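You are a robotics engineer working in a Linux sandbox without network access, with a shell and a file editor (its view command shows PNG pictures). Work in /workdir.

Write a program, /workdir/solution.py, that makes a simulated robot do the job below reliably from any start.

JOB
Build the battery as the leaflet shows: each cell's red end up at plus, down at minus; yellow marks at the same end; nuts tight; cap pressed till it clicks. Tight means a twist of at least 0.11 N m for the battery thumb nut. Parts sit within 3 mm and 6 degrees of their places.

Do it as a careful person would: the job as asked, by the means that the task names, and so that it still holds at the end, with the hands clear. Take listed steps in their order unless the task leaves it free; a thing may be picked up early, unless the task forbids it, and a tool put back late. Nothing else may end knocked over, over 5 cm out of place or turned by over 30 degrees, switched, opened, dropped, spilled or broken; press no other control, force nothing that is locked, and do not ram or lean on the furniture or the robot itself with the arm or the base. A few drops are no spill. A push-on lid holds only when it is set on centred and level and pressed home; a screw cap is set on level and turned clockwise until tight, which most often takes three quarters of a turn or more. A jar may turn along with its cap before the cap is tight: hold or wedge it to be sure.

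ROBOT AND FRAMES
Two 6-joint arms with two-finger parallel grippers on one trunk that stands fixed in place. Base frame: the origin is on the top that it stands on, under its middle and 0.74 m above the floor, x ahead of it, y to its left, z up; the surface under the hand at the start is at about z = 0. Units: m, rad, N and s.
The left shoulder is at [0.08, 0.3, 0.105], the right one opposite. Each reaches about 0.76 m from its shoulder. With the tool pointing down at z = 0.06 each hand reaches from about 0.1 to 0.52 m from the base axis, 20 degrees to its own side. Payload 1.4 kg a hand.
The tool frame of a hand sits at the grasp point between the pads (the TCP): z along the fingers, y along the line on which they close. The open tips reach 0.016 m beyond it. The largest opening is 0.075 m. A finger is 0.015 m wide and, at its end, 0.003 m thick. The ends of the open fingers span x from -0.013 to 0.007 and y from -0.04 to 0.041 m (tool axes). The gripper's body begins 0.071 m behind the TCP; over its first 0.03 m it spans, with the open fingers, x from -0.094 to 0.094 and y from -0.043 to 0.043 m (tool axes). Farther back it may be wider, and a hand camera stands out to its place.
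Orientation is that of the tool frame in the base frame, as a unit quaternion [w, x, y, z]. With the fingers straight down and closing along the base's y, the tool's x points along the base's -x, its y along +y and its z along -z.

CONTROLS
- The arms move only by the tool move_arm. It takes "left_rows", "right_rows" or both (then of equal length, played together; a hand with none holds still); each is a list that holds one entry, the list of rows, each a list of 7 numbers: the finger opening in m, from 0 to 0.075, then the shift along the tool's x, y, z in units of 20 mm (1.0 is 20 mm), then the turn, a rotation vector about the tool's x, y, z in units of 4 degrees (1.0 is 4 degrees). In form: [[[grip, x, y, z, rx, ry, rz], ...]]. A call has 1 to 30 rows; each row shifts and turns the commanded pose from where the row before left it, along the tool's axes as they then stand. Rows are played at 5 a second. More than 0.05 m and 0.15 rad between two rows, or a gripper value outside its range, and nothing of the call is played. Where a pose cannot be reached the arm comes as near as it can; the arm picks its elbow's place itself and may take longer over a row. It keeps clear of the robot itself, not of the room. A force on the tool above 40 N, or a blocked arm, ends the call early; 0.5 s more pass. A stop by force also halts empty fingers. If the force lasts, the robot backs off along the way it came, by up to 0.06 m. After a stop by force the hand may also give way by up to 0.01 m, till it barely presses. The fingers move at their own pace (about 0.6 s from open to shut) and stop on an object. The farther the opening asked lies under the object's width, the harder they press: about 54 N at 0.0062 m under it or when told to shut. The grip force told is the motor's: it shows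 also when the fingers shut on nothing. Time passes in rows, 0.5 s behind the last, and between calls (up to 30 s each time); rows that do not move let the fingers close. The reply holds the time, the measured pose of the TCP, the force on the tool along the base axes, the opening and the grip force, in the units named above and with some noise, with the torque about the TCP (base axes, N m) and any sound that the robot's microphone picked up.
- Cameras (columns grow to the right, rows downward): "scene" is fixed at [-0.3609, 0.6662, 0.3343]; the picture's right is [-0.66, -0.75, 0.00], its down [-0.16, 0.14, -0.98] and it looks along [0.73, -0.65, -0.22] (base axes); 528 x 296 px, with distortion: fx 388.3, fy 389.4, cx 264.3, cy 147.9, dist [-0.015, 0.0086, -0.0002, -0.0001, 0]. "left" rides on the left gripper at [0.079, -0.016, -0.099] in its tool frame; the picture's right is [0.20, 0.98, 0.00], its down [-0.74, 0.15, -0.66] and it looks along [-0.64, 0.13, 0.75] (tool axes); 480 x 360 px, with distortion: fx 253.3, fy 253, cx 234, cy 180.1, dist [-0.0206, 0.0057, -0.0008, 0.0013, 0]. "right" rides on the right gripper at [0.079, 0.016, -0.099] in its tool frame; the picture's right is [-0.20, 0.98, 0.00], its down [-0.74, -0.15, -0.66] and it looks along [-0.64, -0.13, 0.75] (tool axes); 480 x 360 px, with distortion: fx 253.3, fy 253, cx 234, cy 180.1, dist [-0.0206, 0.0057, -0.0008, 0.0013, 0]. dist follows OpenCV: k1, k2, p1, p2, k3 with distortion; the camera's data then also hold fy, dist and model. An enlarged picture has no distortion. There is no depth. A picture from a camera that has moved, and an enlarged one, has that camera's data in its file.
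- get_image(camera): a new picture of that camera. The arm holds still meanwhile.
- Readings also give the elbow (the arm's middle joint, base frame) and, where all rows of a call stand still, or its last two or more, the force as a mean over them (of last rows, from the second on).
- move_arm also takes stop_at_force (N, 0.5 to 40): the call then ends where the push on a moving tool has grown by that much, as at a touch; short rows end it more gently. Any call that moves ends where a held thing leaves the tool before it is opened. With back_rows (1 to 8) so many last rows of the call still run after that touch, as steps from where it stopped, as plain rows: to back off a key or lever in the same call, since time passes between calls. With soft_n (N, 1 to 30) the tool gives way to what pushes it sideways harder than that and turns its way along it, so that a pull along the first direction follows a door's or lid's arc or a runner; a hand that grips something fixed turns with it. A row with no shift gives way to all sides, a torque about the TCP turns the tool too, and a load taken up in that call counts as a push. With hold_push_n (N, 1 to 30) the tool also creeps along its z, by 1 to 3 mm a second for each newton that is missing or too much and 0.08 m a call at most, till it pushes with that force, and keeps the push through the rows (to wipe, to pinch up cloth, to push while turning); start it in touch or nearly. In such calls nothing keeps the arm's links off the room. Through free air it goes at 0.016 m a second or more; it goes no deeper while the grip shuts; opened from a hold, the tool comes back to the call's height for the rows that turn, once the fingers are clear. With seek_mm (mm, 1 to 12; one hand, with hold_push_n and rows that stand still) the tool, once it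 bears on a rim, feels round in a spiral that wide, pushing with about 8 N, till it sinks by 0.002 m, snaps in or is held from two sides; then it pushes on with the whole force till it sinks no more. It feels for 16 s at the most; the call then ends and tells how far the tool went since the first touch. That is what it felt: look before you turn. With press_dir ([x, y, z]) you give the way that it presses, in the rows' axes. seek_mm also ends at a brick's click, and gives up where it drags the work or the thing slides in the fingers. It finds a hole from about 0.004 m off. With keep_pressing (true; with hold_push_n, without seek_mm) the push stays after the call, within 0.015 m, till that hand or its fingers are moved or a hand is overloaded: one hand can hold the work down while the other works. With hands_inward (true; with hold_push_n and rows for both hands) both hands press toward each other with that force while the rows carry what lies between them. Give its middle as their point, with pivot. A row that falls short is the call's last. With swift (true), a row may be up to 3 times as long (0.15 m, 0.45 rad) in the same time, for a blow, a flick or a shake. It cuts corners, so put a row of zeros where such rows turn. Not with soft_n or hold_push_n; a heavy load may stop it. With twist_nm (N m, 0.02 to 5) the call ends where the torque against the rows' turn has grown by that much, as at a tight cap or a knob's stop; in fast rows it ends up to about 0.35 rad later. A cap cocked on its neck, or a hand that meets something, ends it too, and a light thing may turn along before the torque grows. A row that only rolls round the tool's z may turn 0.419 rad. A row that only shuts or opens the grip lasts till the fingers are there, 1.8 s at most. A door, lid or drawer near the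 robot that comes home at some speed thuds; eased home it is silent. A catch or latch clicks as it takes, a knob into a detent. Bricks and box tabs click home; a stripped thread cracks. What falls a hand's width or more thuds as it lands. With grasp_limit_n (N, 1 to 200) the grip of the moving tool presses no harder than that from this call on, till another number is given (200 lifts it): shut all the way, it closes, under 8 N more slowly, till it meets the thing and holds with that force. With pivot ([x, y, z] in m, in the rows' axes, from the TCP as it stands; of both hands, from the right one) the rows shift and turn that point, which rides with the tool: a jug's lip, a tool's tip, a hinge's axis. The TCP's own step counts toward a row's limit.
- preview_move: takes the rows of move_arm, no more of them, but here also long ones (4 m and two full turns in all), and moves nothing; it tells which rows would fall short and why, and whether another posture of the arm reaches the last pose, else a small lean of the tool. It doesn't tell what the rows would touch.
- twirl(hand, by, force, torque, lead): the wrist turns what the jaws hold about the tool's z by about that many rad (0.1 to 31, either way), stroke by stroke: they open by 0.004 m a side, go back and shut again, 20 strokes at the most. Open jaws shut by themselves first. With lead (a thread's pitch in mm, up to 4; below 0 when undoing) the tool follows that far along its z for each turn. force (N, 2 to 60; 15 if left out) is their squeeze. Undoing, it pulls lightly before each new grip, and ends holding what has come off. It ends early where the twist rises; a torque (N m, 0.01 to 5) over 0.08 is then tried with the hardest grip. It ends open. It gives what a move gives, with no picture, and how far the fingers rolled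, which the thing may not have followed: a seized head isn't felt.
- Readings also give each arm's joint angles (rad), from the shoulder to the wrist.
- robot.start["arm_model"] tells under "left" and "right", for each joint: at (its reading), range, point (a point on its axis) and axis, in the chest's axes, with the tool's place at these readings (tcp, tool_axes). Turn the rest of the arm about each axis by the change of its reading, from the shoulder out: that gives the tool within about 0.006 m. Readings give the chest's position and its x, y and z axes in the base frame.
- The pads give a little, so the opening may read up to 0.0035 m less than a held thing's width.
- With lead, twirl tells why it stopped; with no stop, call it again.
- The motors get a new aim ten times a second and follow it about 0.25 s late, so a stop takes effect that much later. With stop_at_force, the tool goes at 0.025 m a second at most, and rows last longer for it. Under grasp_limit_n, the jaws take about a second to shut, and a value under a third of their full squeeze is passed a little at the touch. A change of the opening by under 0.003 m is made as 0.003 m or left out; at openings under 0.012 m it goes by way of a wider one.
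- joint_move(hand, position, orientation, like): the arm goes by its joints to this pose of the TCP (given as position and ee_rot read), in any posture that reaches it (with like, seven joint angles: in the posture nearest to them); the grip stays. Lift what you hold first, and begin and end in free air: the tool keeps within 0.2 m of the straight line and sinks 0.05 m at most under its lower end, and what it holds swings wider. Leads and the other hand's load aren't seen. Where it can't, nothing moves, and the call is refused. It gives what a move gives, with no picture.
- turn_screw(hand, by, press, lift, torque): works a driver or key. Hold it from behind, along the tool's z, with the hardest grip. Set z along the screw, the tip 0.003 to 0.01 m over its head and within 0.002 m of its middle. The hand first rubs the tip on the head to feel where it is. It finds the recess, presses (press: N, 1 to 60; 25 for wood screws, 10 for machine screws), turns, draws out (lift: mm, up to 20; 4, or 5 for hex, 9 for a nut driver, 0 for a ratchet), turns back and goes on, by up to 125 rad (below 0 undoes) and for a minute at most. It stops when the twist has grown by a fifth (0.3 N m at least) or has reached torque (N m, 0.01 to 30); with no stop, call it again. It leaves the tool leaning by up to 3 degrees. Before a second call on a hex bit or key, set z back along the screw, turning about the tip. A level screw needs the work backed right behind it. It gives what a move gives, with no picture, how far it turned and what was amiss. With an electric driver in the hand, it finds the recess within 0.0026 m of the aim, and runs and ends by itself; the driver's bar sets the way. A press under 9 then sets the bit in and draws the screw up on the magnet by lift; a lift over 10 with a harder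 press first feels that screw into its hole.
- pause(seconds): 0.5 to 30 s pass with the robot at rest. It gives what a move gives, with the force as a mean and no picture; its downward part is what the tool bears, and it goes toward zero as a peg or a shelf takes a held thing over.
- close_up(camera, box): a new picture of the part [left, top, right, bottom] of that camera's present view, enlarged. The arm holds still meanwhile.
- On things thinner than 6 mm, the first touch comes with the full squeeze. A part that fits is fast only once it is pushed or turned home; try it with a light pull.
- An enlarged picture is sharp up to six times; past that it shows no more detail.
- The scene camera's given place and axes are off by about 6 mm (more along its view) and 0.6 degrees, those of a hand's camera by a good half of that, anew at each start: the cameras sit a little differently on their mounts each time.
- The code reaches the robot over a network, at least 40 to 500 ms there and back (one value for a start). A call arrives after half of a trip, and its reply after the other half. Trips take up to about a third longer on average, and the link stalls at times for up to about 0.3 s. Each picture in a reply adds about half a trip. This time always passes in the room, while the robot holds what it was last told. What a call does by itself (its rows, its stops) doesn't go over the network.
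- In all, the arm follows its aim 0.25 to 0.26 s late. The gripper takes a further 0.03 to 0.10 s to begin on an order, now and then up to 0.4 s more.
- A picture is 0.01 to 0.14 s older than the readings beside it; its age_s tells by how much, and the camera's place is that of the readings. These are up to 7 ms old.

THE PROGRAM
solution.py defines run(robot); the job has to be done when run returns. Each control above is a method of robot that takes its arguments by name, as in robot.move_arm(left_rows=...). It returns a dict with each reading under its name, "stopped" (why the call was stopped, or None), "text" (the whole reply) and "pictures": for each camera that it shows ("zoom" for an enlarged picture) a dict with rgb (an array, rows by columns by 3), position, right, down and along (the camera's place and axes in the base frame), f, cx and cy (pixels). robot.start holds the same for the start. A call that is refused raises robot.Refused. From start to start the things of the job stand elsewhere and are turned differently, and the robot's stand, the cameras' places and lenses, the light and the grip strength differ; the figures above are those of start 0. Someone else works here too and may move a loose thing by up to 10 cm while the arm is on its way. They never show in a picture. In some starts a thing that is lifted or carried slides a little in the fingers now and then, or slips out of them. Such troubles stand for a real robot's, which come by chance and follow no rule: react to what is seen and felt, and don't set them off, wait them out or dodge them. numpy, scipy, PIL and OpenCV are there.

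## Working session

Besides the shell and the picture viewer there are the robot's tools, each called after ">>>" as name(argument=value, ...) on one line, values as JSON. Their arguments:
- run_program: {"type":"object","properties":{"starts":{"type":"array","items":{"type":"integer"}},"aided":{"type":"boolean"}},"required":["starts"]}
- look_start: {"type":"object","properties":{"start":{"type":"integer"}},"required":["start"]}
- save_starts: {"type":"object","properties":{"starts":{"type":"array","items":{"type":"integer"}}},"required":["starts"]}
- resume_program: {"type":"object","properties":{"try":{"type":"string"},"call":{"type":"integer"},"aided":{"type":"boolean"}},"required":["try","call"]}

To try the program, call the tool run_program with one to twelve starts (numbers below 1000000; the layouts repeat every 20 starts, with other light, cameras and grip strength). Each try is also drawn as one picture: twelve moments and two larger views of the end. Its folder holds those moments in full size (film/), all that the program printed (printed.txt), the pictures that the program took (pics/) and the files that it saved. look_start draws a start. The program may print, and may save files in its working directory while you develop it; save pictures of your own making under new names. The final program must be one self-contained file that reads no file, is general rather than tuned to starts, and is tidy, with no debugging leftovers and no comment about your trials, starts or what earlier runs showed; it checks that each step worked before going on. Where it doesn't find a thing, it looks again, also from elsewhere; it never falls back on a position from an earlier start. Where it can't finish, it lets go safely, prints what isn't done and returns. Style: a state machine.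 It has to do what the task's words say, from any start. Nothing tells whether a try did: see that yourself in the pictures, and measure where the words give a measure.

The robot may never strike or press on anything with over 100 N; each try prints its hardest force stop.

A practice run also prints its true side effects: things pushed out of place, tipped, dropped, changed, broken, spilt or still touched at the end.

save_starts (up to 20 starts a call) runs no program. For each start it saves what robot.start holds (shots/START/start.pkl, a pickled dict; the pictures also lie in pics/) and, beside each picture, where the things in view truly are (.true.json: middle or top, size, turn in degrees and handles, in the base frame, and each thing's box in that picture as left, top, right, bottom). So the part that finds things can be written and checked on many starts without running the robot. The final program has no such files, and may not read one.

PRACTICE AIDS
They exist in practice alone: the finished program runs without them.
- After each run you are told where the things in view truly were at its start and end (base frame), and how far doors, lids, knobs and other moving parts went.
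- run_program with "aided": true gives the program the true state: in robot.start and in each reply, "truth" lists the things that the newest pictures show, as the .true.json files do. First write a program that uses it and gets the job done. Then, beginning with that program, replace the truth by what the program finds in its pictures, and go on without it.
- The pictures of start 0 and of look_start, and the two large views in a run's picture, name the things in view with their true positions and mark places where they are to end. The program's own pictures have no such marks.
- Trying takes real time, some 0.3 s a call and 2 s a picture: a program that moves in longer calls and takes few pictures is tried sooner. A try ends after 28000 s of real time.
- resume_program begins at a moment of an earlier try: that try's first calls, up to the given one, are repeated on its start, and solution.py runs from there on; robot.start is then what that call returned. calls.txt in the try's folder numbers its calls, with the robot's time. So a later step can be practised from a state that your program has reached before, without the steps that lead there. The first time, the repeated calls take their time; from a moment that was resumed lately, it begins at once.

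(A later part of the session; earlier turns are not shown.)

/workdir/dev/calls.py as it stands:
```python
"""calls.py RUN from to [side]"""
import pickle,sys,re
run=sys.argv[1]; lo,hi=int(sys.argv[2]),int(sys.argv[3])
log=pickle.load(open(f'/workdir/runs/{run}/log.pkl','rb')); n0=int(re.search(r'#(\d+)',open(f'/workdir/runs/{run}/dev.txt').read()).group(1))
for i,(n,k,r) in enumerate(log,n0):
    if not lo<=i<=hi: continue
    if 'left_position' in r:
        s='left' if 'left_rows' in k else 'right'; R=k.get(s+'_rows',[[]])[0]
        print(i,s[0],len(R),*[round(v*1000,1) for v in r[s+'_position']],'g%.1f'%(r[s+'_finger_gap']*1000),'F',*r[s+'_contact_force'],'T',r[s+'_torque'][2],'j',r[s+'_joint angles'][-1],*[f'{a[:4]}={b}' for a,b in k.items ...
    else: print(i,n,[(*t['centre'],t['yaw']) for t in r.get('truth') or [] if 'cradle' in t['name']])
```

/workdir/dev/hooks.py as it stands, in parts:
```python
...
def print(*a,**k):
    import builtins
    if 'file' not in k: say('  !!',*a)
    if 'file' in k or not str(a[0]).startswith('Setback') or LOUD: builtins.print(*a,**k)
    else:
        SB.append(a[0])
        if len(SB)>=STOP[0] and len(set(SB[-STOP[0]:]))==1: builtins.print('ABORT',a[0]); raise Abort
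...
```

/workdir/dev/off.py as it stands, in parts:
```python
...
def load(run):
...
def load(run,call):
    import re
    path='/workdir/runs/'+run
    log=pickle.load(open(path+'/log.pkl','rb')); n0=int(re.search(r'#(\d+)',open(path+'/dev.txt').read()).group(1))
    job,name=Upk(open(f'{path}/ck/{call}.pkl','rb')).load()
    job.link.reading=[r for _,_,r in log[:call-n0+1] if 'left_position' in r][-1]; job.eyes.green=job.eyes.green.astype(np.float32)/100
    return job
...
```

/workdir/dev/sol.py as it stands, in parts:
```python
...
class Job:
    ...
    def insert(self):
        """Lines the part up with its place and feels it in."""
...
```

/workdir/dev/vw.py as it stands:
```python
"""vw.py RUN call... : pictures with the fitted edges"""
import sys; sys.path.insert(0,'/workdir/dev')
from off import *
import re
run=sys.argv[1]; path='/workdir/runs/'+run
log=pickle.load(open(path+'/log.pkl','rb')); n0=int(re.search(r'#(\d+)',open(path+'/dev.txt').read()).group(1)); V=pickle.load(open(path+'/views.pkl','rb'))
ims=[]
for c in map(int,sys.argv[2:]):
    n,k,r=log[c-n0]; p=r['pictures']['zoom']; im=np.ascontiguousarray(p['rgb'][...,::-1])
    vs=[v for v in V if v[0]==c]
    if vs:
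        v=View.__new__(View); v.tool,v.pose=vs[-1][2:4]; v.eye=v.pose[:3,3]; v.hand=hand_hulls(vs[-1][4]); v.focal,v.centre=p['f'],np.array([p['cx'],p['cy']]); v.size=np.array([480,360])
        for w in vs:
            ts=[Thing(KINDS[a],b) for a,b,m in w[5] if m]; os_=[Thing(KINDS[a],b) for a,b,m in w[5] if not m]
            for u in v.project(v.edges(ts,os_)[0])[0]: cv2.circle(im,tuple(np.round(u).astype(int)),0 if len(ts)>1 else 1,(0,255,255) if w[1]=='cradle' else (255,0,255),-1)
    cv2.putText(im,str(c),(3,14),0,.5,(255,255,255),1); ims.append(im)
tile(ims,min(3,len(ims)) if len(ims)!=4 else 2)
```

```bash
cd /workdir; grep -n "cover" runs/067_start144/dev.txt | head -3; awk '/choose_part.*cover/{f=1} f' runs/067_start144/dev.txt | head -110 | cut -c1-150; cat runs/067_start144/printed.txt | tail -5; ls runs/067_start144
```

```text
4:   stock cradle(265,76,48)0.81 tray(298,-127,5)0.00 tray(268,350,10)0.00 cover(355,-77,8)0.80 block(252,-220,16)0.84 cap(267,-177,9)1.00 nut(363,-221,10)0.98 cell(306,291,39)0.76 cell(246,292,39)0.81 cell(287,364,39)0.86 cell(246,349,39)0.76 cell(282,402,39)0.90 cell(247,407,39)0.77 holder(244,-65,11)0.85 bar(421,-266,5)0.86 nut(421,-203,6)0.85 bar(184,-266,5)0.91 lacking []
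182:recover #587 t702 r390 
262:choose_part #785 t931 r521 cover
choose_part #785 t931 r521 cover
take #785 t931 r521 
   plan cover r0(36,-8) r0(13,-5) l0(13,-5) l0(26,8)
   #789 refit cover 0.92 n204 [1.0, 0.7, 0.9] [0.2, -0.4, -0.1] 
   #800 hold cover 0.90 n179 [1.1, 0.7, -0.5] [-0.1, 0.3, 0.1] 
carry #800 t951 r529 
   plan cover r0(13,-5) l0(13,-5) l0(26,8)
   #803 hold cover 0.80 n179 [1.1, 0.6, -0.5] [-0.0, 0.3, 0.1] 
   sink left -0.1 F 2.5
take #813 t967 r537 
   plan cover l0(13,-5) l0(26,8)
   #817 refit cover 0.83 n204 [0.1, 1.6, -0.4] [0.2, -0.1, -0.2] 
   #829 hold cover 0.81 n176 [0.2, 0.5, -0.2] [-0.3, -0.3, -0.1] 
carry #829 t987 r544 
   plan cover l1(26,8)
   #832 hold cover 0.79 n158 [0.6, 0.5, 2.6] [-0.4, -0.5, 0.0] slid
   #833 refit cradle 0.72 n236 [0.9, -0.6, -0.0] [-0.0, -0.0, -0.3] wide
insert #834 t994 r550 
   spiral False 10 [3.0, -0.3, -0.3, 0.6]
   sink left 15.2 F 3.8
  !! Setback: the cover did not go in.
recover #857 t1032 r575 
carry #859 t1035 r577 
   plan cover l0(26,8)
   #862 hold cover 0.81 n163 [0.0, 0.0, 0.0] [0.0, -0.0, 0.0] 
   #863 refit cradle 0.71 n237 [-0.2, -0.0, -0.1] [-0.0, 0.0, 0.2] wide
insert #864 t1039 r580 
   spiral False 10 [5.0, 1.4, -0.4, 2.5]
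   sink left 15.1 F 3.5
  !! Setback: the cover did not go in.
recover #888 t1077 r604 
carry #890 t1080 r606 
   plan cover l0(26,8)
   #893 hold cover 0.81 n160 [0.0, 0.0, 0.0] [-0.0, 0.1, 0.0] 
   #894 refit cradle 0.71 n242 [-0.3, 0.0, -0.0] [-0.0, -0.0, -0.0] wide
insert #895 t1084 r609 
   spiral True 1 [-0.4, 0.9, -2.8, 0.2]
   spiral True 1 [-0.3, 0.1, -1.9, 0.5]
   spiral True 1 [-0.1, 0.1, -2.7, -0.5]
   sink left -0.0 F 2.0
release #918 t1110 r627 
check #921 t1113 r629 
   #922 refit cradle 0.79 n233 [0.1, 1.0, -0.9] [-0.2, 0.2, 0.0] wide
   #923 refit cover 0.89 n151 [0.2, 0.1, 0.1] [0.3, -0.1, 0.1] 
choose_part #923 t1113 r630 thumb nut 1
take #923 t1113 r630 
   plan thumb nut r0(36,-22) r0(22,5)
   #927 refit nut 0.95 n61 [0.3, -0.5, 0.0] [0.0, -0.1, 0.0] 
   #938 hold nut 0.72 n43 [-0.3, -1.2, -0.3] [-0.0, -0.2, 0.0] 
carry #938 t1132 r638 
   plan thumb nut r0(22,5)
   #942 hold nut 0.51 n43 [-0.3, -1.2, -0.3] [0.0, -0.4, 0.0] 
   #943 refit cradle 0.85 n280 [0.3, -0.2, 0.1] [-0.2, -0.1, 0.1] 
gauge #944 t1143 r646 
   sink left -1.9 F 2.5
   #949 refit cradle 0.80 n275 [-0.4, 0.3, -0.2] [-0.3, 0.0, 0.1] wide
   #950 hold nut 0.53 n43 [-0.3, -1.2, -0.3] [-0.1, -0.4, 0.0] 
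   gauge -1.7 F 2.5
insert #951 t1149 r653 
   #959 refit cradle 0.67 n165 [-0.1, -0.4, -0.8] [-0.3, -0.8, -0.3] wide
   spiral False 10 [-0.6, 0.5, 0.2, -0.5]
   sink left 2.3 F 0.9
  !! Setback: the thumb nut 1 did not go in.
recover #974 t1186 r684 
carry #976 t1188 r687 
   plan thumb nut r1(22,5)
   #979 hold nut 0.15 n46 [2.1, 0.2, 0.6] [-0.0, -1.0, 0.0] 
   #980 refit cradle 0.00 n300 [-16.0, 8.1, 0.2] [-0.5, -0.1, -7.1] wide
  !! Setback: the cradle is no longer where it was.
recover #980 t1192 r692 
carry #984 t1202 r700 
   plan thumb nut r0(20,7)
   #988 hold nut 0.15 n46 [1.9, 0.1, 0.3] [-0.1, -1.1, 0.0] 
   #989 refit cradle 0.88 n256 [-0.3, 1.6, -0.1] [-0.9, -0.1, 0.1] 
gauge #990 t1214 r709 
   sink left 1.7 F 1.5
   #995 refit cradle 0.91 n230 [0.3, 0.6, -0.5] [-0.8, -0.2, -0.0] wide
   #996 hold nut 0.15 n46 [1.9, 0.1, 0.4] [-0.0, -0.9, 0.0] 
   gauge 2.2 F 1.5
insert #998 t1220 r717 
   #1009 refit cradle 0.88 n110 [-0.4, 1.1, -0.0] [0.8, -0.5, -0.3] 
   spiral False 10 [0.7, -1.2, -0.3, 0.2]
   sink left 2.7 F 1.4
  !! Setback: the thumb nut 1 did not go in.
recover #1022 t1258 r751 
carry #1024 t1261 r753 
   plan thumb nut r1(19,7)
   #1027 hold nut 0.45 n44 [1.7, 0.4, 0.7] [-0.1, 0.1, 0.0] 
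   #1028 refit cradle 0.93 n240 [-1.5, -2.1, -0.1] [-0.6, -0.1, 0.5] 
gauge #1029 t1265 r756 
   sink left 0.6 F 4.7
   #1033 refit cradle 0.89 n264 [-1.6, 1.0, -0.5] [-0.6, -0.2, 0.1] wide
   #1034 hold nut 0.48 n44 [1.7, 0.4, 0.7] [-0.1, -0.1, 0.0] 
   gauge 1.1 F 4.7
insert #1037 t1272 r764 
   #1046 refit cradle 0.97 n103 [1.0, 0.1, -0.6] [-0.1, -0.3, -0.4] 
   sink left 0.7 F 1.9
start_thread #1049 t1282 r770 
    run 1.52 
   #1052 refit cradle 0.92 n413 [0.1, -0.8, -0.3] [0.0, -0.2, 0.2] wide
   #1054 refit cradle 0.94 n413 [-0.0, 0.2, 0.5] [-0.3, -0.1, -0.2] wide
release #1055 t1288 r777 
  !! Setback: the right arm cannot reach far enough.
recover #1057 t1291 r777 
choose_part #1058 t1292 r778 thumb nut 1
run_down #1058 t1292 r778 
Traceback (most recent call last):
  File "solution.py", line 2710, in run
    else: job=Job(rec); job.run()
                        ~~~~~~~^^
CRASH
7 setbacks
calls.txt
ck
dev.txt
film
film.png
log.pkl
pics
printed.txt
solution.py
views.pkl
```

```bash
cd /workdir; cat src/s4_arm.py
```

```text
# ---------------------------------------------------------------------------------------------
# The arms: kinematics, calibration and plain moves

JOINTS = [0, 1, 3, 4, 5, 6]
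LINK_MASSES = np.array([1.47, 0.98, 0.47, 0.4, 0.7])
RAISED = np.array([-0.5, 1.8, 1.5, math.pi / 2, 0])
ROW_UNITS = np.r_[[0.02] * 3, [4 * DEG] * 3]
STIFFNESS = 1100
JOINT_STIFFNESS = np.array([80, 80, 80, 10, 10, 10])
SPIRAL_PITCH = 0.8 * MM

# What the calibration estimates for each arm, and how far each value is expected from zero.
OFFSETS, FLEX, PLAY, BASE, MOUNT = slice(0, 6), slice(6, 12), slice(12, 18), slice(18, 24), slice(24, 30)
ERROR_SPREAD = np.r_[np.array([2, 1, 1, 3.5, 2, 2]) * DEG, np.array([0.001, 0.15, 0.3, 0.4, 0.7, 0.001]) * DEG,
                     np.array([0.12, 0.03, 0.05, 0.05, 0.05, 0.05]) * DEG, spread((10, 8, 6), 1), spread(4, 0.4)]
PLAY_WIDTH = 0.15 * DEG


class Arm:
    """One arm.  Its poses are true ones: the readings with the calibrated errors taken out."""

    def __init__(self, link, side):
        self.link, self.side = link, side
        start = link.reading
        model, chest = start['arm_model'][side], np.array(start['chest position'])
        self.rest = np.array(model['at'])[JOINTS]
        self.limits = np.array(model['range'])[JOINTS]
        self.points = np.array(model['point'])[JOINTS] + chest
        self.axes = unit(np.array(model['axis'])[JOINTS])
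        self.tool = frame_of_axes(*model['tool_axes'], np.array(model['tcp']) + chest)
        tool, self.upright_points, axes = (a[0] for a in self.chain([0, 0, 0, 0, math.pi / 2, 0]))
        self.signs = np.sign([axes[0, 2], axes[4, 0], axes[5, 2]])
        self.wrist = np.r_[self.upright_points[5, :2], self.upright_points[4, 2]] - tool[:3, 3]
        self.wrist_length = self.upright_points[4, 2] - self.upright_points[3, 2]
        self.foot = self.points[0] * (1, 1, 0)
        picture = start['pictures'][side]
        self.lens = picture['f'], np.array([picture['cx'], picture['cy']]), np.array(picture['rgb'].shape[1::-1])
        camera = frame_of_axes(picture['right'], picture['down'], picture['along'], picture['position'])
        self.mount = inverse(self.read_pose) @ camera
        self.errors = np.zeros(len(ERROR_SPREAD))
        self.tint = np.zeros(3, np.float32)
        self.grip = FULL_GAP
        self.trailing = self.joints
        self.home = np.r_[self.joints[0], RAISED]
        self.held = self.hold = self.first_hold = self.width = None
        self.barred = []

    @property
    def read_pose(self):
        w, x, y, z = self.link.reading[self.side + '_ee_rot']
        return frame(self.link.reading[self.side + '_position'], Rotation.from_quat([x, y, z, w]).as_rotvec())

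    @property
    def joints(self):
        return np.array(self.link.reading[self.side + '_joint angles'])[JOINTS]

    @property
    def gap(self):
        return self.link.reading[self.side + '_finger_gap']

    @property
    def twist(self):
        """The torque against a clockwise turn, with the joints' friction in it."""
        return self.link.reading[self.side + '_torque'][2]

    @property
    def slack(self):
        """Where each joint stands in its play, from -1 to 1."""
        return (self.joints - self.trailing) / PLAY_WIDTH

    @property
    def pose(self):
        return self.error(self.joints, self.slack) @ self.read_pose

    @property
    def camera(self):
        """The camera's pose in the tool frame."""
        return nudged(self.mount, self.errors[MOUNT])

    @property
    def holds_askew(self):
        """Whether the fingers close at a slant to the faces of what they hold."""
        x, y, z = np.abs(self.hold[1, :3])
        return max(max(x, y) if self.held.kind.symmetry else math.hypot(x, y), z) < math.cos(6 * DEG)

    def note_reading(self):
        self.trailing = np.clip(self.trailing, self.joints - PLAY_WIDTH, self.joints + PLAY_WIDTH)
        if self.held:
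            self.held.pose = self.pose @ self.hold

    def chain(self, joints):
        """Tool poses, joint points and joint axes for rows of joint angles."""
        joints = np.atleast_2d(joints)
        turns = frame(turn=(joints - self.rest)[..., None] * self.axes)
        turns[..., :3, 3] = self.points - (turns[..., :3, :3] @ self.points[..., None])[..., 0]
        pose = np.tile(np.eye(4), (len(joints), 1, 1))
        points, axes = [], []
        for k in range(6):
            points.append(apply(pose, self.points[k]))
            axes.append(pose[:, :3, :3] @ self.axes[k])
            pose = pose @ turns[:, k]
        return pose @ self.tool, np.stack(points, 1), np.stack(axes, 1)

    def nominal_joints(self, poses):
        """Joint angles for read poses, and the angle left to the nearest limit (below 0: no reach)."""
        upright = self.upright_points
        wrist = apply(poses, self.wrist) - self.foot
        swing = np.arctan2(wrist[:, 1], wrist[:, 0])
        turn = (spin(-swing) @ poses)[:, :3, :3]
        pitch = np.arctan2(turn[:, 0, 2], turn[:, 2, 2]) % (2 * math.pi)
        side = -np.arcsin(np.clip(turn[:, 1, 2], -1, 1))
        roll = np.arctan2(turn[:, 1, 0], turn[:, 1, 1])
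        out = length(wrist[:, :2]) - self.wrist_length * np.sin(pitch) - (upright[1, 0] - upright[0, 0])
        up = wrist[:, 2] - self.wrist_length * np.cos(pitch) - upright[1, 2]
        upper, fore = length(upright[2] - upright[1]), upright[3] - upright[2]
        cosine = (out ** 2 + up ** 2 - upper ** 2 - fore @ fore) / (2 * upper * length(fore))
        bend = np.arccos(np.clip(cosine, -1, 1))
        shoulder = np.arctan2(out, up) - np.arctan2(length(fore) * np.sin(bend), upper + length(fore) * cosine)
        elbow = bend - math.atan2(fore[0], fore[2])
        joints = np.c_[self.signs[0] * swing, shoulder, elbow, pitch - shoulder - elbow,
                       math.pi / 2 + self.signs[1] * side, self.signs[2] * roll]
        room = np.minimum(joints - self.limits[:, 0], self.limits[:, 1] - joints).min(1)
        return joints, np.minimum(room, bend - 0.3)

    def error(self, joints, slack=0.0, errors=None):
        """What carries the read tool pose to the true one: joint offsets, sag, play and the stand's lean."""
        errors = self.errors if errors is None else errors
        tool, points, axes = self.chain(joints)
        centres = np.stack([points[:, 1:3].mean(1), points[:, 2:4].mean(1), points[:, 3:5].mean(1),
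                            points[:, 5], apply(tool, (-0.044, 0, -0.09))], 1)
        weights = -9.8 * LINK_MASSES * (np.arange(1, 6) >= np.arange(6)[:, None])
        levers = np.cross(centres[:, None] - points[:, :, None], EZ)
        load = np.einsum('njlk,njk,jl->nj', levers, axes, weights)
        true = self.chain(joints + errors[OFFSETS] + errors[FLEX] * load + errors[PLAY] * slack)[0]
        result = nudged(frame(self.foot), errors[BASE]) @ frame(-self.foot) @ true @ inverse(tool)
        return result if np.ndim(joints) == 2 else result[0]

    def solve(self, poses):
        """Joint angles, room to the limits and the poses to command, for true poses."""
        poses = commands = np.reshape(poses, (-1, 4, 4))
        for _ in range(2):
            commands = inverse(self.error(self.nominal_joints(commands)[0])) @ poses
        return *self.nominal_joints(commands), commands

    def pushing(self, joints, push):
        """The poses to command so that the soft joints stay at their angles and the tool pushes straight down."""
        tool, points, axes = self.chain(joints)
        levers = np.cross(axes, tool[:, None, :3, 3] - points)[..., 2]
        return self.chain(joints - np.reshape(push, (-1, 1)) * levers / JOINT_STIFFNESS)[0]

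    def spheres(self, joints):
        """True tool poses, and spheres along the upper arm, forearm and wrist."""
        tool, points, _ = self.chain(joints)
        error = self.error(np.atleast_2d(joints))
        centres = [points[:, a] + t * (points[:, a + 1] - points[:, a])
                   for a, stations in ((1, (0, 0.25, 0.5, 0.75, 1)), (2, (0.25, 0.5, 0.75, 1)), (3, (1,)))
                   for t in stations]
        centres = np.stack(centres + [points[:, 5], apply(tool, self.wrist)], 1)
        return error @ tool, centres, np.array([0.05] * 5 + [0.045] * 4 + [0.05, 0.04, 0.04])

    def rows(self, start, end, step, turn):
        """Rows that shift and turn the commanded pose as from one pose straight to another."""
        way = change(start, end)
        count = max(1, math.ceil(length(way[:3]) / step), math.ceil(length(way[3:]) / turn))
        shifts = way[:3] @ frame(turn=np.outer(np.arange(count) / count, way[3:]))[:, :3, :3]
        return [[self.grip, *(np.r_[shift, way[3:]] / count / ROW_UNITS).tolist()] for shift in shifts]

    def still(self, count=1):
        return [[self.grip] + [0.0] * 6] * count

    def rows_through(self, poses):
        return [row for start, end in zip(poses, poses[1:]) for row in self.rows(start, end, 0.04, 0.149)]

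    def shift_push(self, joints, start, end):
        """Changes the downward push of a tool that bears on something at these joint angles."""
        pushes = np.linspace(start, end, 1 + math.ceil(abs(end - start) / 8))
        self.move(self.rows_through(self.pushing(np.tile(joints, (len(pushes), 1)), pushes)))

    def play(self, rows, **options):
        """Plays rows; gives the reason if they were stopped.  Poses that the robot shuns are barred."""
        goal = self.pose
        for row in rows:
            goal = nudged(goal, row[1:] * ROW_UNITS)
        for first in range(0, len(rows), 30):
            batch = {self.side + '_rows': [rows[first:first + 30]]}
            reply = self.link.call('move_arm', **batch, **options)
            if reply['stopped']:
                return reply['stopped']
            if 'out of reach' in reply['text'] and np.any(np.abs(change(self.pose, goal)) > spread(12, 8)):
                self.barred += [self.pose, goal]
                return 'kept from its goal'
        return None

    def move(self, rows):
        stopped = self.play(rows)
        if stopped:
            raise Setback(f'the {self.side} arm was {stopped}')

    def follow(self, path):
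        """Moves along straight lines in joint space."""
        rows, last = [], self.read_pose
        for start, end in zip(path, path[1:]):
            count = 1 + int(np.abs(end - start).max() / 0.02)
            poses = self.chain(np.linspace(start, end, count + 1)[1:])[0]
            for pose, after in zip(poses, [*poses[1:], None]):
                if after is None or np.any(length(change(last, after).reshape(2, 3)) > (0.04, 0.145)):
                    rows += self.rows(last, pose, 0.045, 0.148)
                    last = pose
            rows += self.still()
        self.move(rows)

    def glide(self, pose, step=0.01):
        """Moves the command in a straight line by what the tool lacks of a pose."""
        if self.solve(pose)[1][0] < 0:
            raise Setback(f'the {self.side} arm cannot reach far enough')
        self.move(self.rows(self.pose, pose, step, 0.08))

    def settle(self, pose, tolerance=1 * MM, tries=3):
        """Brings the tool to a pose in free air, as closely as friction allows."""
        for _ in range(tries):
            self.glide(pose)
            if length(self.pose[:3, 3] - pose[:3, 3]) < tolerance:
                return

    def steer(self, pose, stride=2 * MM, way=-EZ):
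        """Goes on to a pose in free air by short steps; joints that keep moving take corrections best."""
        for _ in range(3 + int((pose - self.pose)[:3, 3] @ way / stride)):
            left = (pose - self.pose)[:3, 3] @ way
            if left < 0.7 * MM:
                return
            self.glide(shifted(pose, -max(left - stride, 0) * way))

    def feel_round(self, reach):
        """Slides a part that bears on a rim round in a widening spiral; gives whether it has found its hole."""
        start, offset = self.pose, np.zeros(3)
        for radius in np.arange(1.5 * MM, reach, SPIRAL_PITCH):
            turns = np.linspace(0, 1, 21)[1:]
            ring = (radius + SPIRAL_PITCH * turns)[:, None] * spin(2 * math.pi * turns)[:, :3, 0]
            for arc in np.split(ring, 2):
                self.move(self.rows_through(shifted(start, np.r_[[offset], arc])))
                offset, moved = arc[-1], self.pose[:3, 3] - start[:3, 3]
                if moved[2] < -0.9 * MM:
                    self.glide(shifted(self.pose, (moved - offset) * (1, 1, 0)))
                    return True
        self.glide(shifted(self.pose, -offset))
        return False

    def sink(self, depth, force, beyond=0.0, reach=0.0):
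        """Sinks by a depth and a little beyond, or till it presses with a force; gives the depth left.

        Where it is held up early, it feels round as far as the reach.
        """
        goal, spare, searches = self.pose[2, 3] - depth, force / STIFFNESS, 3 if reach else 0
        while depth + beyond > 0.5 * MM:
            if spare > 0.8 * MM:
                stride = min(depth + beyond + 0.3 * MM, spare, 0.008)
                self.glide(shifted(self.pose, -stride * EZ), 2.5 * MM)
                spare -= stride
            elif searches and depth > 1.1 * MM:
                searches = searches - 1 if self.feel_round(reach) else 0
            else:
                break
            spare += depth - (self.pose[2, 3] - goal)
            depth = self.pose[2, 3] - goal
        return depth

    def rise(self, height):
        """Goes straight up by a height, or as far as the arm can."""
        heights = np.linspace(0, height, 12)
        room = self.solve(shifted(self.pose, np.outer(heights, EZ)))[1]
        reached = heights[np.argmin(np.r_[room[1:] > min(room[0], 0) - 2 * DEG, False])]
        self.play(self.rows(self.pose, shifted(self.pose, reached * EZ), 6 * MM, 1))

    def ease(self):
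        """Takes back a downward push."""
        for _ in range(4):
            push = self.link.reading[self.side + '_contact_force'][2]
            if push < 3:
                return
            self.move(self.rows(self.pose, shifted(self.pose, (push - 1.5) / STIFFNESS * EZ), 0.01, 1) + self.still(2))

    def set_grip(self, gap, **options):
        self.grip = float(np.clip(gap, 0, FULL_GAP))
        return self.play(self.still(2), **options)


class Link:
    """The robot, with its latest readings."""

    def __init__(self, robot):
        self.robot, self.reading = robot, robot.start
        self.clicks = 0
        self.arms = [Arm(self, 'left'), Arm(self, 'right')]

    def call(self, control, **arguments):
        try:
            reply = getattr(self.robot, control)(**arguments)
        except self.robot.Refused as refusal:
            raise Setback(f'{control} was refused: {refusal}')
        self.clicks += any(sound in str(reply.get('heard')) for sound in ('click', 'snap'))
        if 'left_position' in reply:
            self.reading = reply
            for arm in self.arms:
                arm.note_reading()
        return reply


class Calibration:
    """Kalman filter over both arms' errors and the cradle's place, fed by sightings of the cradle."""

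    def __init__(self, arms):
        self.arms = arms
        self.state = np.zeros(2 * len(ERROR_SPREAD) + 3)
        self.covariance = np.diag(np.r_[ERROR_SPREAD, ERROR_SPREAD, 1, 1, 1] ** 2)

    @staticmethod
    def cradle_pose(state):
        return frame((state[-3], state[-2], 0), (0, 0, state[-1]))

    def forget_place(self, pose):
        """The cradle may have moved; the pose is where it seems to be now."""
        self.state[-3:] = *pose[:2, 3], heading(pose)
        self.covariance[-3:] = self.covariance[:, -3:] = 0
        self.covariance[-3:, -3:] = np.diag([0.1, 0.1, 0.3]) ** 2

    def update(self, view, fit):
        """Takes in one fit of the cradle, unless it disagrees with what is known."""
        arm = view.arm
        own = self.arms.index(arm) * len(ERROR_SPREAD) + np.arange(len(ERROR_SPREAD))

        def predict(state):
            errors = state[own]
            camera = arm.error(view.joints, view.slack, errors) @ view.read_pose @ nudged(arm.mount, errors[MOUNT])
            expected = view.pose @ inverse(camera) @ self.cradle_pose(state)
            return change(fit.pivot, expected @ inverse(fit.pose) @ fit.pivot)

        state, slopes = self.state, np.zeros((6, len(self.state)))
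        for _ in range(3):
            miss = predict(state)
            for index in (*own, -3, -2, -1):
                slopes[:, index] = (predict(state + 1e-5 * (np.arange(len(state)) == index % len(state))) - miss) / 1e-5
            jitter = slopes[:, own[MOUNT]] * spread(0.3, 0.1)
            scatter = slopes @ self.covariance @ slopes.T + 2 * fit.covariance + jitter @ jitter.T
            gain = self.covariance @ slopes.T @ np.linalg.inv(scatter)
            surprise = slopes @ (state - self.state) - miss
            state = self.state + gain @ surprise
        if surprise @ np.linalg.solve(scatter, surprise) > 40:
            return False
        self.state, self.covariance = state, self.covariance - gain @ scatter @ gain.T
        for arm, errors in zip(self.arms, state[:-3].reshape(2, -1)):
            arm.errors = errors
        return True
```

```bash
cd /workdir; python3 dev/calls.py 067_start144 951 981 | cut -c1-170; python3 dev/vw.py 067_start144 949 959 979 980
```

```text
951 r 2 273.9 78.8 128.2 g16.1 F -1.7 -6.9 -2.1 T 0.0 j -1.861 
952 r 6 222.2 57.0 124.2 g16.1 F 1.9 7.6 2.6 T -0.02 j -1.758 
953 r 1 221.4 57.0 127.8 g16.1 F 0.8 1.8 0.4 T 0.03 j -1.759 
954 r 1 220.1 57.6 129.2 g16.1 F 3.1 7.9 2.4 T 0.03 j -1.902 twis=5 
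955 r 1 222.7 55.9 127.4 g16.1 F 0.5 1.2 -0.8 T -0.01 j -1.906 
956 r 1 224.0 54.8 124.9 g16.1 F -2.0 -3.0 -1.2 T -0.07 j -1.909 
957 r 1 222.5 56.1 125.0 g16.1 F 1.2 2.7 1.5 T 0.05 j -1.909 
958 r 1 224.2 56.1 123.9 g16.1 F -0.2 0.1 -0.4 T 0.0 j -1.909 
959 close_up []
960 r 1 222.7 54.7 119.7 g16.1 F 1.4 1.9 1.2 T 0.05 j -1.909 
961 r 1 222.2 54.8 119.8 g16.1 F 0.0 -0.7 -0.8 T 0.02 j -1.904 
962 r 1 221.3 56.0 118.8 g16.1 F 0.9 -4.0 -0.6 T 0.04 j -1.897 
963 r 2 221.4 55.6 118.8 g16.1 F 0.8 0.0 2.2 T 0.02 j -1.897 
964 r 10 221.2 55.8 118.8 g16.1 F 1.3 0.3 1.7 T 0.06 j -1.894 
965 r 10 222.1 54.9 118.3 g16.1 F -1.3 -1.7 -0.2 T -0.03 j -1.897 
966 r 10 221.0 55.8 118.7 g16.1 F 1.8 3.1 2.1 T 0.01 j -1.888 
967 r 10 222.6 54.9 118.5 g16.1 F -0.5 -2.0 -1.7 T -0.03 j -1.899 
968 r 10 220.5 56.1 118.8 g16.1 F 2.5 3.9 3.0 T -0.01 j -1.888 
969 r 10 222.6 55.5 118.7 g16.1 F -2.0 -2.7 -1.3 T 0.01 j -1.902 
970 r 10 219.3 56.9 119.1 g16.1 F 2.7 3.9 3.6 T 0.04 j -1.885 
971 r 10 222.0 55.7 118.6 g16.1 F -3.0 -4.1 -1.8 T -0.05 j -1.904 
972 r 10 219.0 57.4 119.1 g16.1 F 3.0 5.6 4.1 T -0.01 j -1.883 
973 r 10 221.8 55.8 118.9 g16.1 F -2.9 -3.0 -0.5 T -0.01 j -1.906 
974 r 1 220.5 55.9 119.0 g16.1 F -1.1 0.1 0.9 T 0.05 j -1.899 
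975 r 3 220.4 55.9 118.8 g16.1 F -0.7 -0.1 0.2 T 0.02 j -1.899 
976 r 4 216.8 51.9 125.8 g16.1 F -0.7 -3.8 -6.1 T 0.03 j -1.899 
977 r 6 273.4 82.6 146.7 g16.1 F -3.3 -8.0 -4.0 T -0.02 j -1.847 
978 r 3 273.3 82.7 146.9 g16.1 F -0.3 -1.9 -0.8 T -0.02 j -1.847 
979 close_up []
980 close_up []
981 r 3 273.3 82.7 146.9 g16.1 F -0.8 -2.3 -1.4 T -0.02 j -1.847 
```

View /workdir/tmp/a.png

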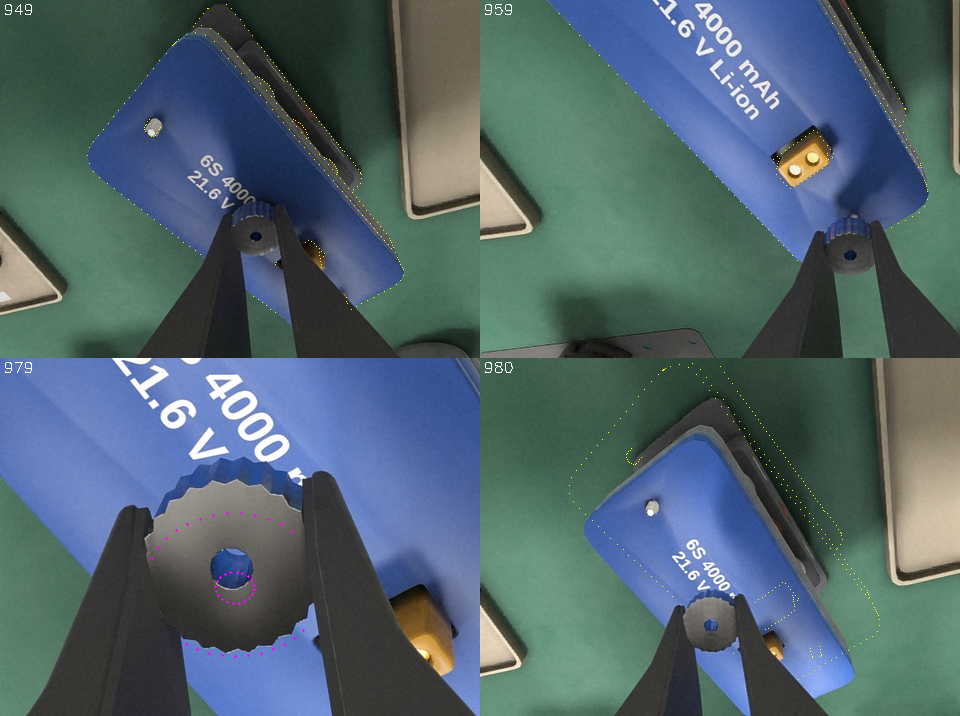

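```bash
cd /workdir; cat dev/off.py | head -60; cat > tmp/j1.py <<'E'
import sys,pickle,numpy as np
sys.path.insert(0,'/workdir/dev')
np.set_printoptions(precision=3,suppress=True,linewidth=150)
log=pickle.load(open('/workdir/runs/067_start144/log.pkl','rb'))
print(type(log),len(log))
for k in (950,956,975,976,977,1054,1055,1056):
    e=log[k]
    r=[x for x in e if isinstance(x,dict) and 'right_joint angles' in x] if not isinstance(e,dict) else [e]
    if r: print(k,np.array(r[0].get('right_joint angles',[])),r[0].get('right_position'),r[0].get('text','')[:200].replace('\n','|'))
E
python3 tmp/j1.py; python3 - <<'E'
import pickle
s=pickle.load(open('/workdir/shots/0/start.pkl','rb'))
print(s['arm_model']['right']['range'])
E
grep -n "JOINT_MARGIN =" src/*.py
```

```text
"""offline helpers"""
import sys,pickle,glob,time
sys.path.insert(0,'/workdir/dev')
from sol import *
import sol
np.set_printoptions(precision=4,suppress=True,linewidth=170)
class Fake:
    Refused=KeyError
    def __init__(s,start): s.start=start
def replay(path):
    """link and the views of a run"""
    log=pickle.load(open(path+'/log.pkl','rb')); link=Link(Fake(log[0][2])); views=[]
    for n,k,r in log[1:]:
        if 'left_position' in r:
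            link.reading=r
            for a in link.arms: a.note_reading()
        if n=='close_up' and k['camera']!='scene' and 'pictures' in r:
            v=View(link.arms[k['camera']=='right'],r['pictures']['zoom']); v.raw=r['pictures']['zoom']['rgb']; v.truth=r.get('truth'); views.append(v)
    return link,views,log
def draw(view,things,others=(),sc=2,im=None,col=(255,0,255)):
    if im is None: im=cv2.resize(np.ascontiguousarray(view.raw[...,::-1]),None,fx=sc,fy=sc,interpolation=cv2.INTER_CUBIC)
    if things:
        p=view.edges(list(things),list(others))[0]
        for u in view.project(p)[0]: cv2.circle(im,tuple(np.round((u+.5)*sc-.5).astype(int)),1 if sc>1.5 else 0,col,-1)
    return im
def tile(ims,cols,out='/workdir/tmp/a.png'):
    ims=list(ims)
    while len(ims)%cols: ims.append(np.zeros_like(ims[0]))
    cv2.imwrite(out,np.vstack([np.hstack(ims[r:r+cols]) for r in range(0,len(ims),cols)]))
KINDS={k.name:k for k in vars(sol).values() if isinstance(k,Kind)}
TN={'cell cradle':CRADLE,'round cell':CELL,'link bar':BAR,'top holder':HOLDER,'terminal block':BLOCK,'battery cover':COVER,'battery thumb nut':NUT,'dust cap':CAP,'cell tray':CELL_TRAY,'battery kit tray':KIT_TRAY}
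def load(run):
    path='/workdir/runs/'+run; link,views,log=replay(path); out=pickle.load(open(path+'/out.pkl','rb'))
    for a,e in zip(link.arms,out['errors']): a.errors=e
    for v in views: v.settle()
    room=Room(link.arms); ts=[Thing(KINDS[n],p) for n,p in out['things']]
    room.things=[t for t in ts if t.kind not in (LEAFLET,WALL)]; room.screens=[t for t in ts if t.kind in (LEAFLET,WALL)]
    room.doubt=.005; eyes=Eyes(link,room); eyes.wide_views=[v for v in views if v.focal<260]
    T={}
    for n,k,r in log:
        for t in r.get('truth') or []: T[t['name'],tuple(np.round(t['centre'],2))]=t
    T=[t for t in T.values() if t['name'] in TN]
    c=[t for t in T if 'cradle' in t['name']][0]
    A=room.of_kind(CRADLE)[0].pose@inverse(frame((*c['centre'][:2],0),(0,0,c['yaw']*DEG)))
    truth=[]
    for t in T:
        k=TN[t['name']]; R=spin(t['yaw']*DEG)
        if t['tilt']>60: R=R@frame(turn=(0,math.pi/2,0))
        th=Thing(k,A@frame(t['centre'])@R@frame(-k.middle)); th.t=t; truth.append(th)
    return link,room,eyes,views,truth
def crop(v,things,others=(),size=360,margin=1.25,extra=None):
    """overlay of edge points (green = matched, magenta = not) round the things"""
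    P=np.vstack([apply(t.pose,t.kind.corners) for t in things[:1]]); px=v.project(P)[0]; c=(px.min(0)+px.max(0))/2; w=np.ptp(px,axis=0).max()*margin; s=size/w
    M=np.array([[s,0,size/2-s*c[0]],[0,s,size/2-s*c[1]]]); im=cv2.warpAffine(np.ascontiguousarray(v.raw[...,::-1]),M,(size,size),flags=cv2.INTER_CUBIC)
    f=Fit(list(things),[v],list(others),frame(),spread(1,1),windows=()); r=f.measure(v,list(others),.6*MM); p=v.edges(list(things),list(others))[0]
    for u,row in zip(v.project(p)[0]@M[:,:2].T+M[:,2],r):
        cv2.circle(im,tuple(np.round(u).astype(int)),1,(0,255,255) if abs(row[7])<3*row[9] and row[8]>.25 else (255,0,255),-1)
    return im
class Upk(pickle.Unpickler):
    def persistent_load(s,p): return KINDS[p[1]] if p[0]=='kind' else STEPS[p[1]] if p[0]=='step' else getattr(sol,p[1]) if p[0]=='class' else None
<class 'list'> 1059
956 [ 1.25   0.36   0.     1.403  1.34   1.583 -1.909] [0.224, 0.0548, 0.1249] t: 1153.8|left_position: [0.2141, 0.2995, 0.2208]|left_ee_rot: [0.17, 0.006, 0.985, 0.0]|left_contact_force: [0.6, 0.7, -0.1]|left_torque: [-0.03, -0.03, -0.04]|left_finger_gap: 0.0629|left_grip_force
975 [ 1.265  0.346  0.     1.452  1.295  1.599 -1.899] [0.2204, 0.0559, 0.1188] t: 1187.0|left_position: [0.2139, 0.2995, 0.2209]|left_ee_rot: [0.17, 0.005, 0.985, 0.0]|left_contact_force: [0.4, 0.3, 0.9]|left_mean force: [0.41, -0.53, -0.12]|left_torque: [0.02, -0.02, -0.02]|lef
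976 [ 1.265  0.361  0.     1.396  1.37   1.583 -1.899] [0.2168, 0.0519, 0.1258] t: 1188.4|left_position: [0.2139, 0.2995, 0.2209]|left_ee_rot: [0.17, 0.005, 0.985, 0.0]|left_contact_force: [0.1, -0.5, 0.2]|left_torque: [0.01, -0.04, -0.01]|left_finger_gap: 0.0629|left_grip_force:
977 [ 1.171  0.538  0.     1.066  1.447  1.606 -1.847] [0.2734, 0.0826, 0.1467] t: 1190.5|left_position: [0.2139, 0.2995, 0.2209]|left_ee_rot: [0.17, 0.005, 0.985, 0.0]|left_contact_force: [0.7, -1.1, -0.2]|left_torque: [0.02, -0.05, -0.01]|left_finger_gap: 0.0629|left_grip_force
1055 [ 1.269  0.646  0.     0.983  1.492  1.585 -0.492] [0.1987, 0.0688, 0.1207] t: 1288.5|left_position: [0.2166, 0.2979, 0.2183]|left_ee_rot: [0.174, 0.005, 0.985, -0.003]|left_contact_force: [0.4, -0.4, 0.1]|left_torque: [0.0, -0.03, -0.01]|left_finger_gap: 0.0629|left_grip_for
1056 [ 1.269  0.646  0.     0.983  1.492  1.583 -0.492] [0.1984, 0.0688, 0.1207] t: 1289.7|left_position: [0.2166, 0.2979, 0.2183]|left_ee_rot: [0.174, 0.005, 0.985, -0.003]|left_contact_force: [0.3, 0.4, -0.2]|left_mean force: [0.24, 0.5, 0.38]|left_torque: [0.01, 0.02, -0.02]|le
[[-2.58309, 3.01942], [-1.53589, 2.05949], [0.0, 0.0], [0.03491, 3.05433], [-1.53589, 1.53589], [0.03491, 3.10669], [-2.05949, 2.05949]]
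src/s5_room.py:7:JOINT_MARGIN = 2.5 * DEG
```

```bash
cd /workdir; sed -n 1,215p src/s5_room.py
```

```text
# ---------------------------------------------------------------------------------------------
# The room: what stands where, and how to move without touching it

HORIZON = 0.08
CLUTTER_TOP = 0.105
JOINT_WEIGHTS = np.array([1.5, 1.5, 1.2, 0.7, 0.7, 0.5])
JOINT_MARGIN = 2.5 * DEG
MAST = np.array([(0, 0, 0.02, 0.044), (0, 0, 0.07, 0.034),
                 *[(0.02 - z / 4, 0, z, 0.024) for z in np.arange(0.11, 0.5, 0.03)]])
DOWN = frame(turn=(0, math.pi, 0))


class Room:
    def __init__(self, arms):
        self.arms = arms
        self.things = []
        self.screens = []
        self.doubt = 0.05

    def of_kind(self, *kinds):
        return [thing for thing in self.things if thing.kind in kinds]

    def besides(self, *things):
        return [thing for thing in self.things + self.screens if thing not in things]

    def landing(self, eye, ray):
        """Where a ray meets the top of a plate, a tray's floor or the table."""
        for thing in sorted(self.of_kind(COVER, HOLDER, KIT_TRAY, CELL_TRAY), key=lambda thing: -thing.middle[2]):
            level = TRAY_FLOOR if thing.kind in (KIT_TRAY, CELL_TRAY) else thing.middle[2] + thing.kind.middle[2]
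            point = on_level(eye, ray, level)
            if np.all(np.abs(apply(inverse(thing.pose), point)[:2]) < thing.kind.high[:2]):
                return point
        return on_level(eye, ray)

    def rim_beside(self, thing):
        """The direction of the tray's rim if a cell stands close to it, where a socket may wedge it."""
        for tray in self.of_kind(CELL_TRAY):
            inset = tray.kind.high[:2] - np.abs(apply(inverse(tray.pose), thing.middle)[:2])
            if thing.kind is CELL and abs(thing.pose[2, 2]) > 0.9 and 0 < inset.min() < 0.026:
                return tray.pose[:3, inset.argmax()]
        return None

    def clearance(self, centres, radii, skip=(), floor=True):
        """Least distance from the table and the things, for each of several sets of spheres."""
        shape = centres.shape[:2]
        points, radii = centres.reshape(-1, 3), np.broadcast_to(radii, shape).ravel()
        bottoms = points[:, 2] - radii
        gaps = np.minimum(bottoms if floor else np.inf + bottoms, HORIZON)
        low = np.flatnonzero(bottoms < CLUTTER_TOP + 0.03)
        low_points, low_radii = points[low], radii[low]
        for thing in self.besides(*skip):
            if thing in self.screens:
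                gaps = np.minimum(gaps, thing.distance(points) - radii - 0.005)
            else:
                reach = length(thing.kind.high - thing.kind.middle) + 0.03
                near = low[((low_points - thing.middle) ** 2).sum(1) < (reach + low_radii) ** 2]
                gaps[near] = np.minimum(gaps[near], thing.distance(points[near]) - radii[near])
        return gaps.reshape(shape).min(1)

    def has_space_for(self, thing, skip):
        """Whether a thing could be where it seems to be, without reaching into the table or into other things."""
        hull = apply(thing.pose, thing.kind.hull)[None]
        return self.clearance(hull, 0.0, [*skip, *self.screens, *self.of_kind(CRADLE, CELL_TRAY)])[0] > -3.5 * MM

    def other(self, arm):
        return self.arms[arm is self.arms[0]]

    def robot_clearance(self, arm, tools, centres, radii, parked=False):
        """Least distance of an arm from the mast, its own foot and axis, and the other arm, as it is or parked."""
        other = self.other(arm)
        tool, its_centres, its_radii = other.spheres(other.home if parked else other.joints)
        fixed = np.vstack([MAST, np.c_[its_centres[0], its_radii],
                           np.c_[apply(tool[0], HAND_BULK[:, :3]), HAND_BULK[:, 3]],
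                           *[np.r_[each.foot + (-0.02, 0, 0.045), 0.085] for each in self.arms]])
        hand = apply(tools, HAND_BULK[:, :3])
        moving = np.concatenate([hand, centres[:, 3:]], axis=1)
        gaps = length(moving[:, :, None] - fixed[:, :3]) - fixed[:, 3] - np.r_[HAND_BULK[:, 3], radii[3:]][:, None]
        own = length(hand[:, :, None] - centres[:, None, :3]) - HAND_BULK[:, 3:] - 0.035
        barred = [2 * length(hand - apply(pose, HAND_BULK[:, :3])).max(1) - 0.07 for pose in arm.barred]
        off_axis = length((centres[:, -1] - arm.foot)[:, :2]) - 0.04
        return np.min([gaps.min((1, 2)), own.min((1, 2)), off_axis, *barred], axis=0)

    def arm_clearance(self, arm, joints, skip=()):
        """Least distances of an arm with its load from the things and from the robot, its lowest point, its place."""
        tools, centres, radii = arm.spheres(joints)
        spheres = hand_spheres(arm.gap)
        if arm.held:
            load = apply(arm.hold, arm.held.kind.hull)
            spheres = np.r_[spheres, np.c_[load, np.zeros(len(load))]]
        hand = apply(tools, spheres[:, :3])
        gaps = np.c_[np.minimum(self.clearance(hand, spheres[:, 3], [arm.held, *skip]),
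                                self.clearance(centres[:, 1:], radii[1:], [arm.held])),
                     self.robot_clearance(arm, tools, centres, radii)]
        return gaps, (hand[..., 2] - spheres[:, 3]).min(1), tools[:, :3, 3]

    def is_roomy(self, gaps):
        return (gaps > (0.015 + self.doubt, 0.02)).all(1)

    def route(self, arm, goal, ceiling):
        """Joint waypoints that keep clear of things and, away from both ends, above the ceiling."""
        ends = np.array([arm.joints, goal])
        end_gaps, end_lows, end_places = self.arm_clearance(arm, ends)

        def is_clear(joints):
            gaps, lows, places = self.arm_clearance(arm, joints)
            away = places[:, None] - end_places
            wanted = np.minimum((end_gaps - 0.002 + 0.25 * length(away)[..., None]).min(1), (0.01 + self.doubt, 0.015))
            height = np.minimum((end_lows - 0.02 + length(away[..., :2])).min(1), ceiling)
            return (gaps >= wanted).all(1) & (lows >= height)

        def line_is_clear(start, end):
            count = 2 + int(np.abs((end - start) * JOINT_WEIGHTS).max() / 0.03)
            return is_clear(np.linspace(start, end, count)).all()

        if line_is_clear(*ends):
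            return list(ends)
        shares = np.clip(RANDOM.uniform(-0.5, 1.5, (400, 1)), 0, 1)
        scatter = RANDOM.normal(size=(400, 6)) * RANDOM.uniform(0.05, 0.5, (400, 1))
        nodes = ends[0] + shares * (ends[1] - ends[0]) + scatter
        nodes = np.clip(nodes, arm.limits[:, 0] + JOINT_MARGIN, arm.limits[:, 1] - JOINT_MARGIN)
        nodes = nodes[(np.abs(nodes[:, 4] - math.pi / 2) < 1.3) & (nodes[:, 2] < 2.6)]
        gaps, lows, _ = self.arm_clearance(arm, nodes)
        nodes = np.r_[ends, nodes[self.is_roomy(gaps) & (lows > ceiling + 0.01)][:90]]
        costs = length((nodes[:, None] - nodes) * JOINT_WEIGHTS) + 0.2
        checked = {}
        for _ in range(400):
            distances, previous = dijkstra(costs, indices=1, return_predecessors=True)
            if np.isinf(distances[0]):
                break
            path = [0]
            while path[-1] != 1:
                path.append(previous[path[-1]])
            for edge in zip(path, path[1:]):
                if edge not in checked:
                    checked[edge] = line_is_clear(*nodes[list(edge)])
                if not checked[edge]:
                    costs[edge] = costs[edge[::-1]] = np.inf
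                    break
            else:
                return list(nodes[path])
        return None

    def travel(self, arm, goal):
        """Takes an arm to joint angles, high over the work if there is such a way."""
        path = self.route(arm, goal, CLUTTER_TOP) or self.route(arm, goal, 0.0)
        if not path:
            raise Setback(f'there is no free way for the {arm.side} arm')
        arm.follow(path)

    def park(self, arm):
        if np.abs(arm.joints - arm.home).max() > 0.05:
            self.travel(arm, arm.home)

    def give_way_to(self, arm):
        self.park(self.other(arm))


# ---------------------------------------------------------------------------------------------
# Looking for things

PARTS = {CELL: 6, HOLDER: 1, COVER: 1, BLOCK: 1, BAR: 2, CAP: 1, NUT: 2}
SURE = {CAP: 0.75, NUT: 0.45}
FLOOR_CELL = 0.004
FLOOR_GRID = np.stack(np.meshgrid(np.arange(-0.3, 1.1, FLOOR_CELL), np.arange(-1, 1, FLOOR_CELL), [0.0],
                                  indexing='ij'), -1)[:, :, 0]


def match_on_floor(inner_map, outer_map, size, turns, open_behind=False):
    """Pose of the rectangle that best fills with the inner map and is bordered by the outer one."""
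    half = int((length(np.array(size)) / 2 + 0.03) / FLOOR_CELL)
    offsets = np.stack(np.meshgrid(*[np.arange(-half, half + 1) * FLOOR_CELL] * 2, indexing='ij'), -1)
    best = -np.inf, None
    for turn in turns:
        local = offsets @ spin(turn)[:2, :2]
        over = (np.abs(local) - np.array(size) / 2).max(-1)
        inner = (over < 0) * np.where(over > -0.025, 1, 0.3)
        outer = (over > 0) & (over < 0.025) & ~(open_behind & (local[..., 0] > size[0] / 4))
        scores = sum(cv2.filter2D(image, -1, (mask / mask.sum()).astype(np.float32), borderType=cv2.BORDER_CONSTANT)
                     for image, mask in ((inner_map, inner), (outer_map, outer))) / 2
        cell = np.unravel_index(scores.argmax(), scores.shape)
        if scores[cell] > best[0]:
            best = scores[cell], frame(FLOOR_GRID[cell], (0, 0, turn))
    return best[1]


class Eyes:
    """Takes pictures with the hand cameras and keeps the room up to date."""

    def __init__(self, link, room):
        self.link, self.room, self.arms = link, room, link.arms
        self.calibration = Calibration(self.arms)
        self.wide_views = []
        self.green = None
        self.mirages = []

    def shoot(self, arm, points=None):
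        """A picture of the whole view, or enlarged round some points."""
        focal, centre, size = arm.lens
        width, middle = size[0], size / 2
        if points is not None:
            local = apply(inverse(arm.pose @ arm.camera), points)
            pixels = np.clip(focal * local[:, :2] / np.maximum(local[:, 2:], 0.02) + centre, 0, size)
            width = np.clip((np.ptp(pixels, axis=0) * size[0] / size).max() + 12, size[0] / 6, size[0])
            middle = (pixels.min(0) + pixels.max(0)) / 2
        box = math.ceil(width / 4) * 4 * size / size[0]
        corner = np.clip(middle - box / 2, 0, size - box).astype(int)
        reply = self.link.call('close_up', camera=arm.side, box=[int(v) for v in (*corner, *(corner + box))])
        view = View(arm, reply['pictures']['zoom'])
        if points is None:
            self.wide_views.append(view)
        return view

    def framed(self, arm, tools, points):
        """Share of the points that lie in the picture and clear of the fingers, for each tool pose."""
        focal, centre, size = arm.lens
```

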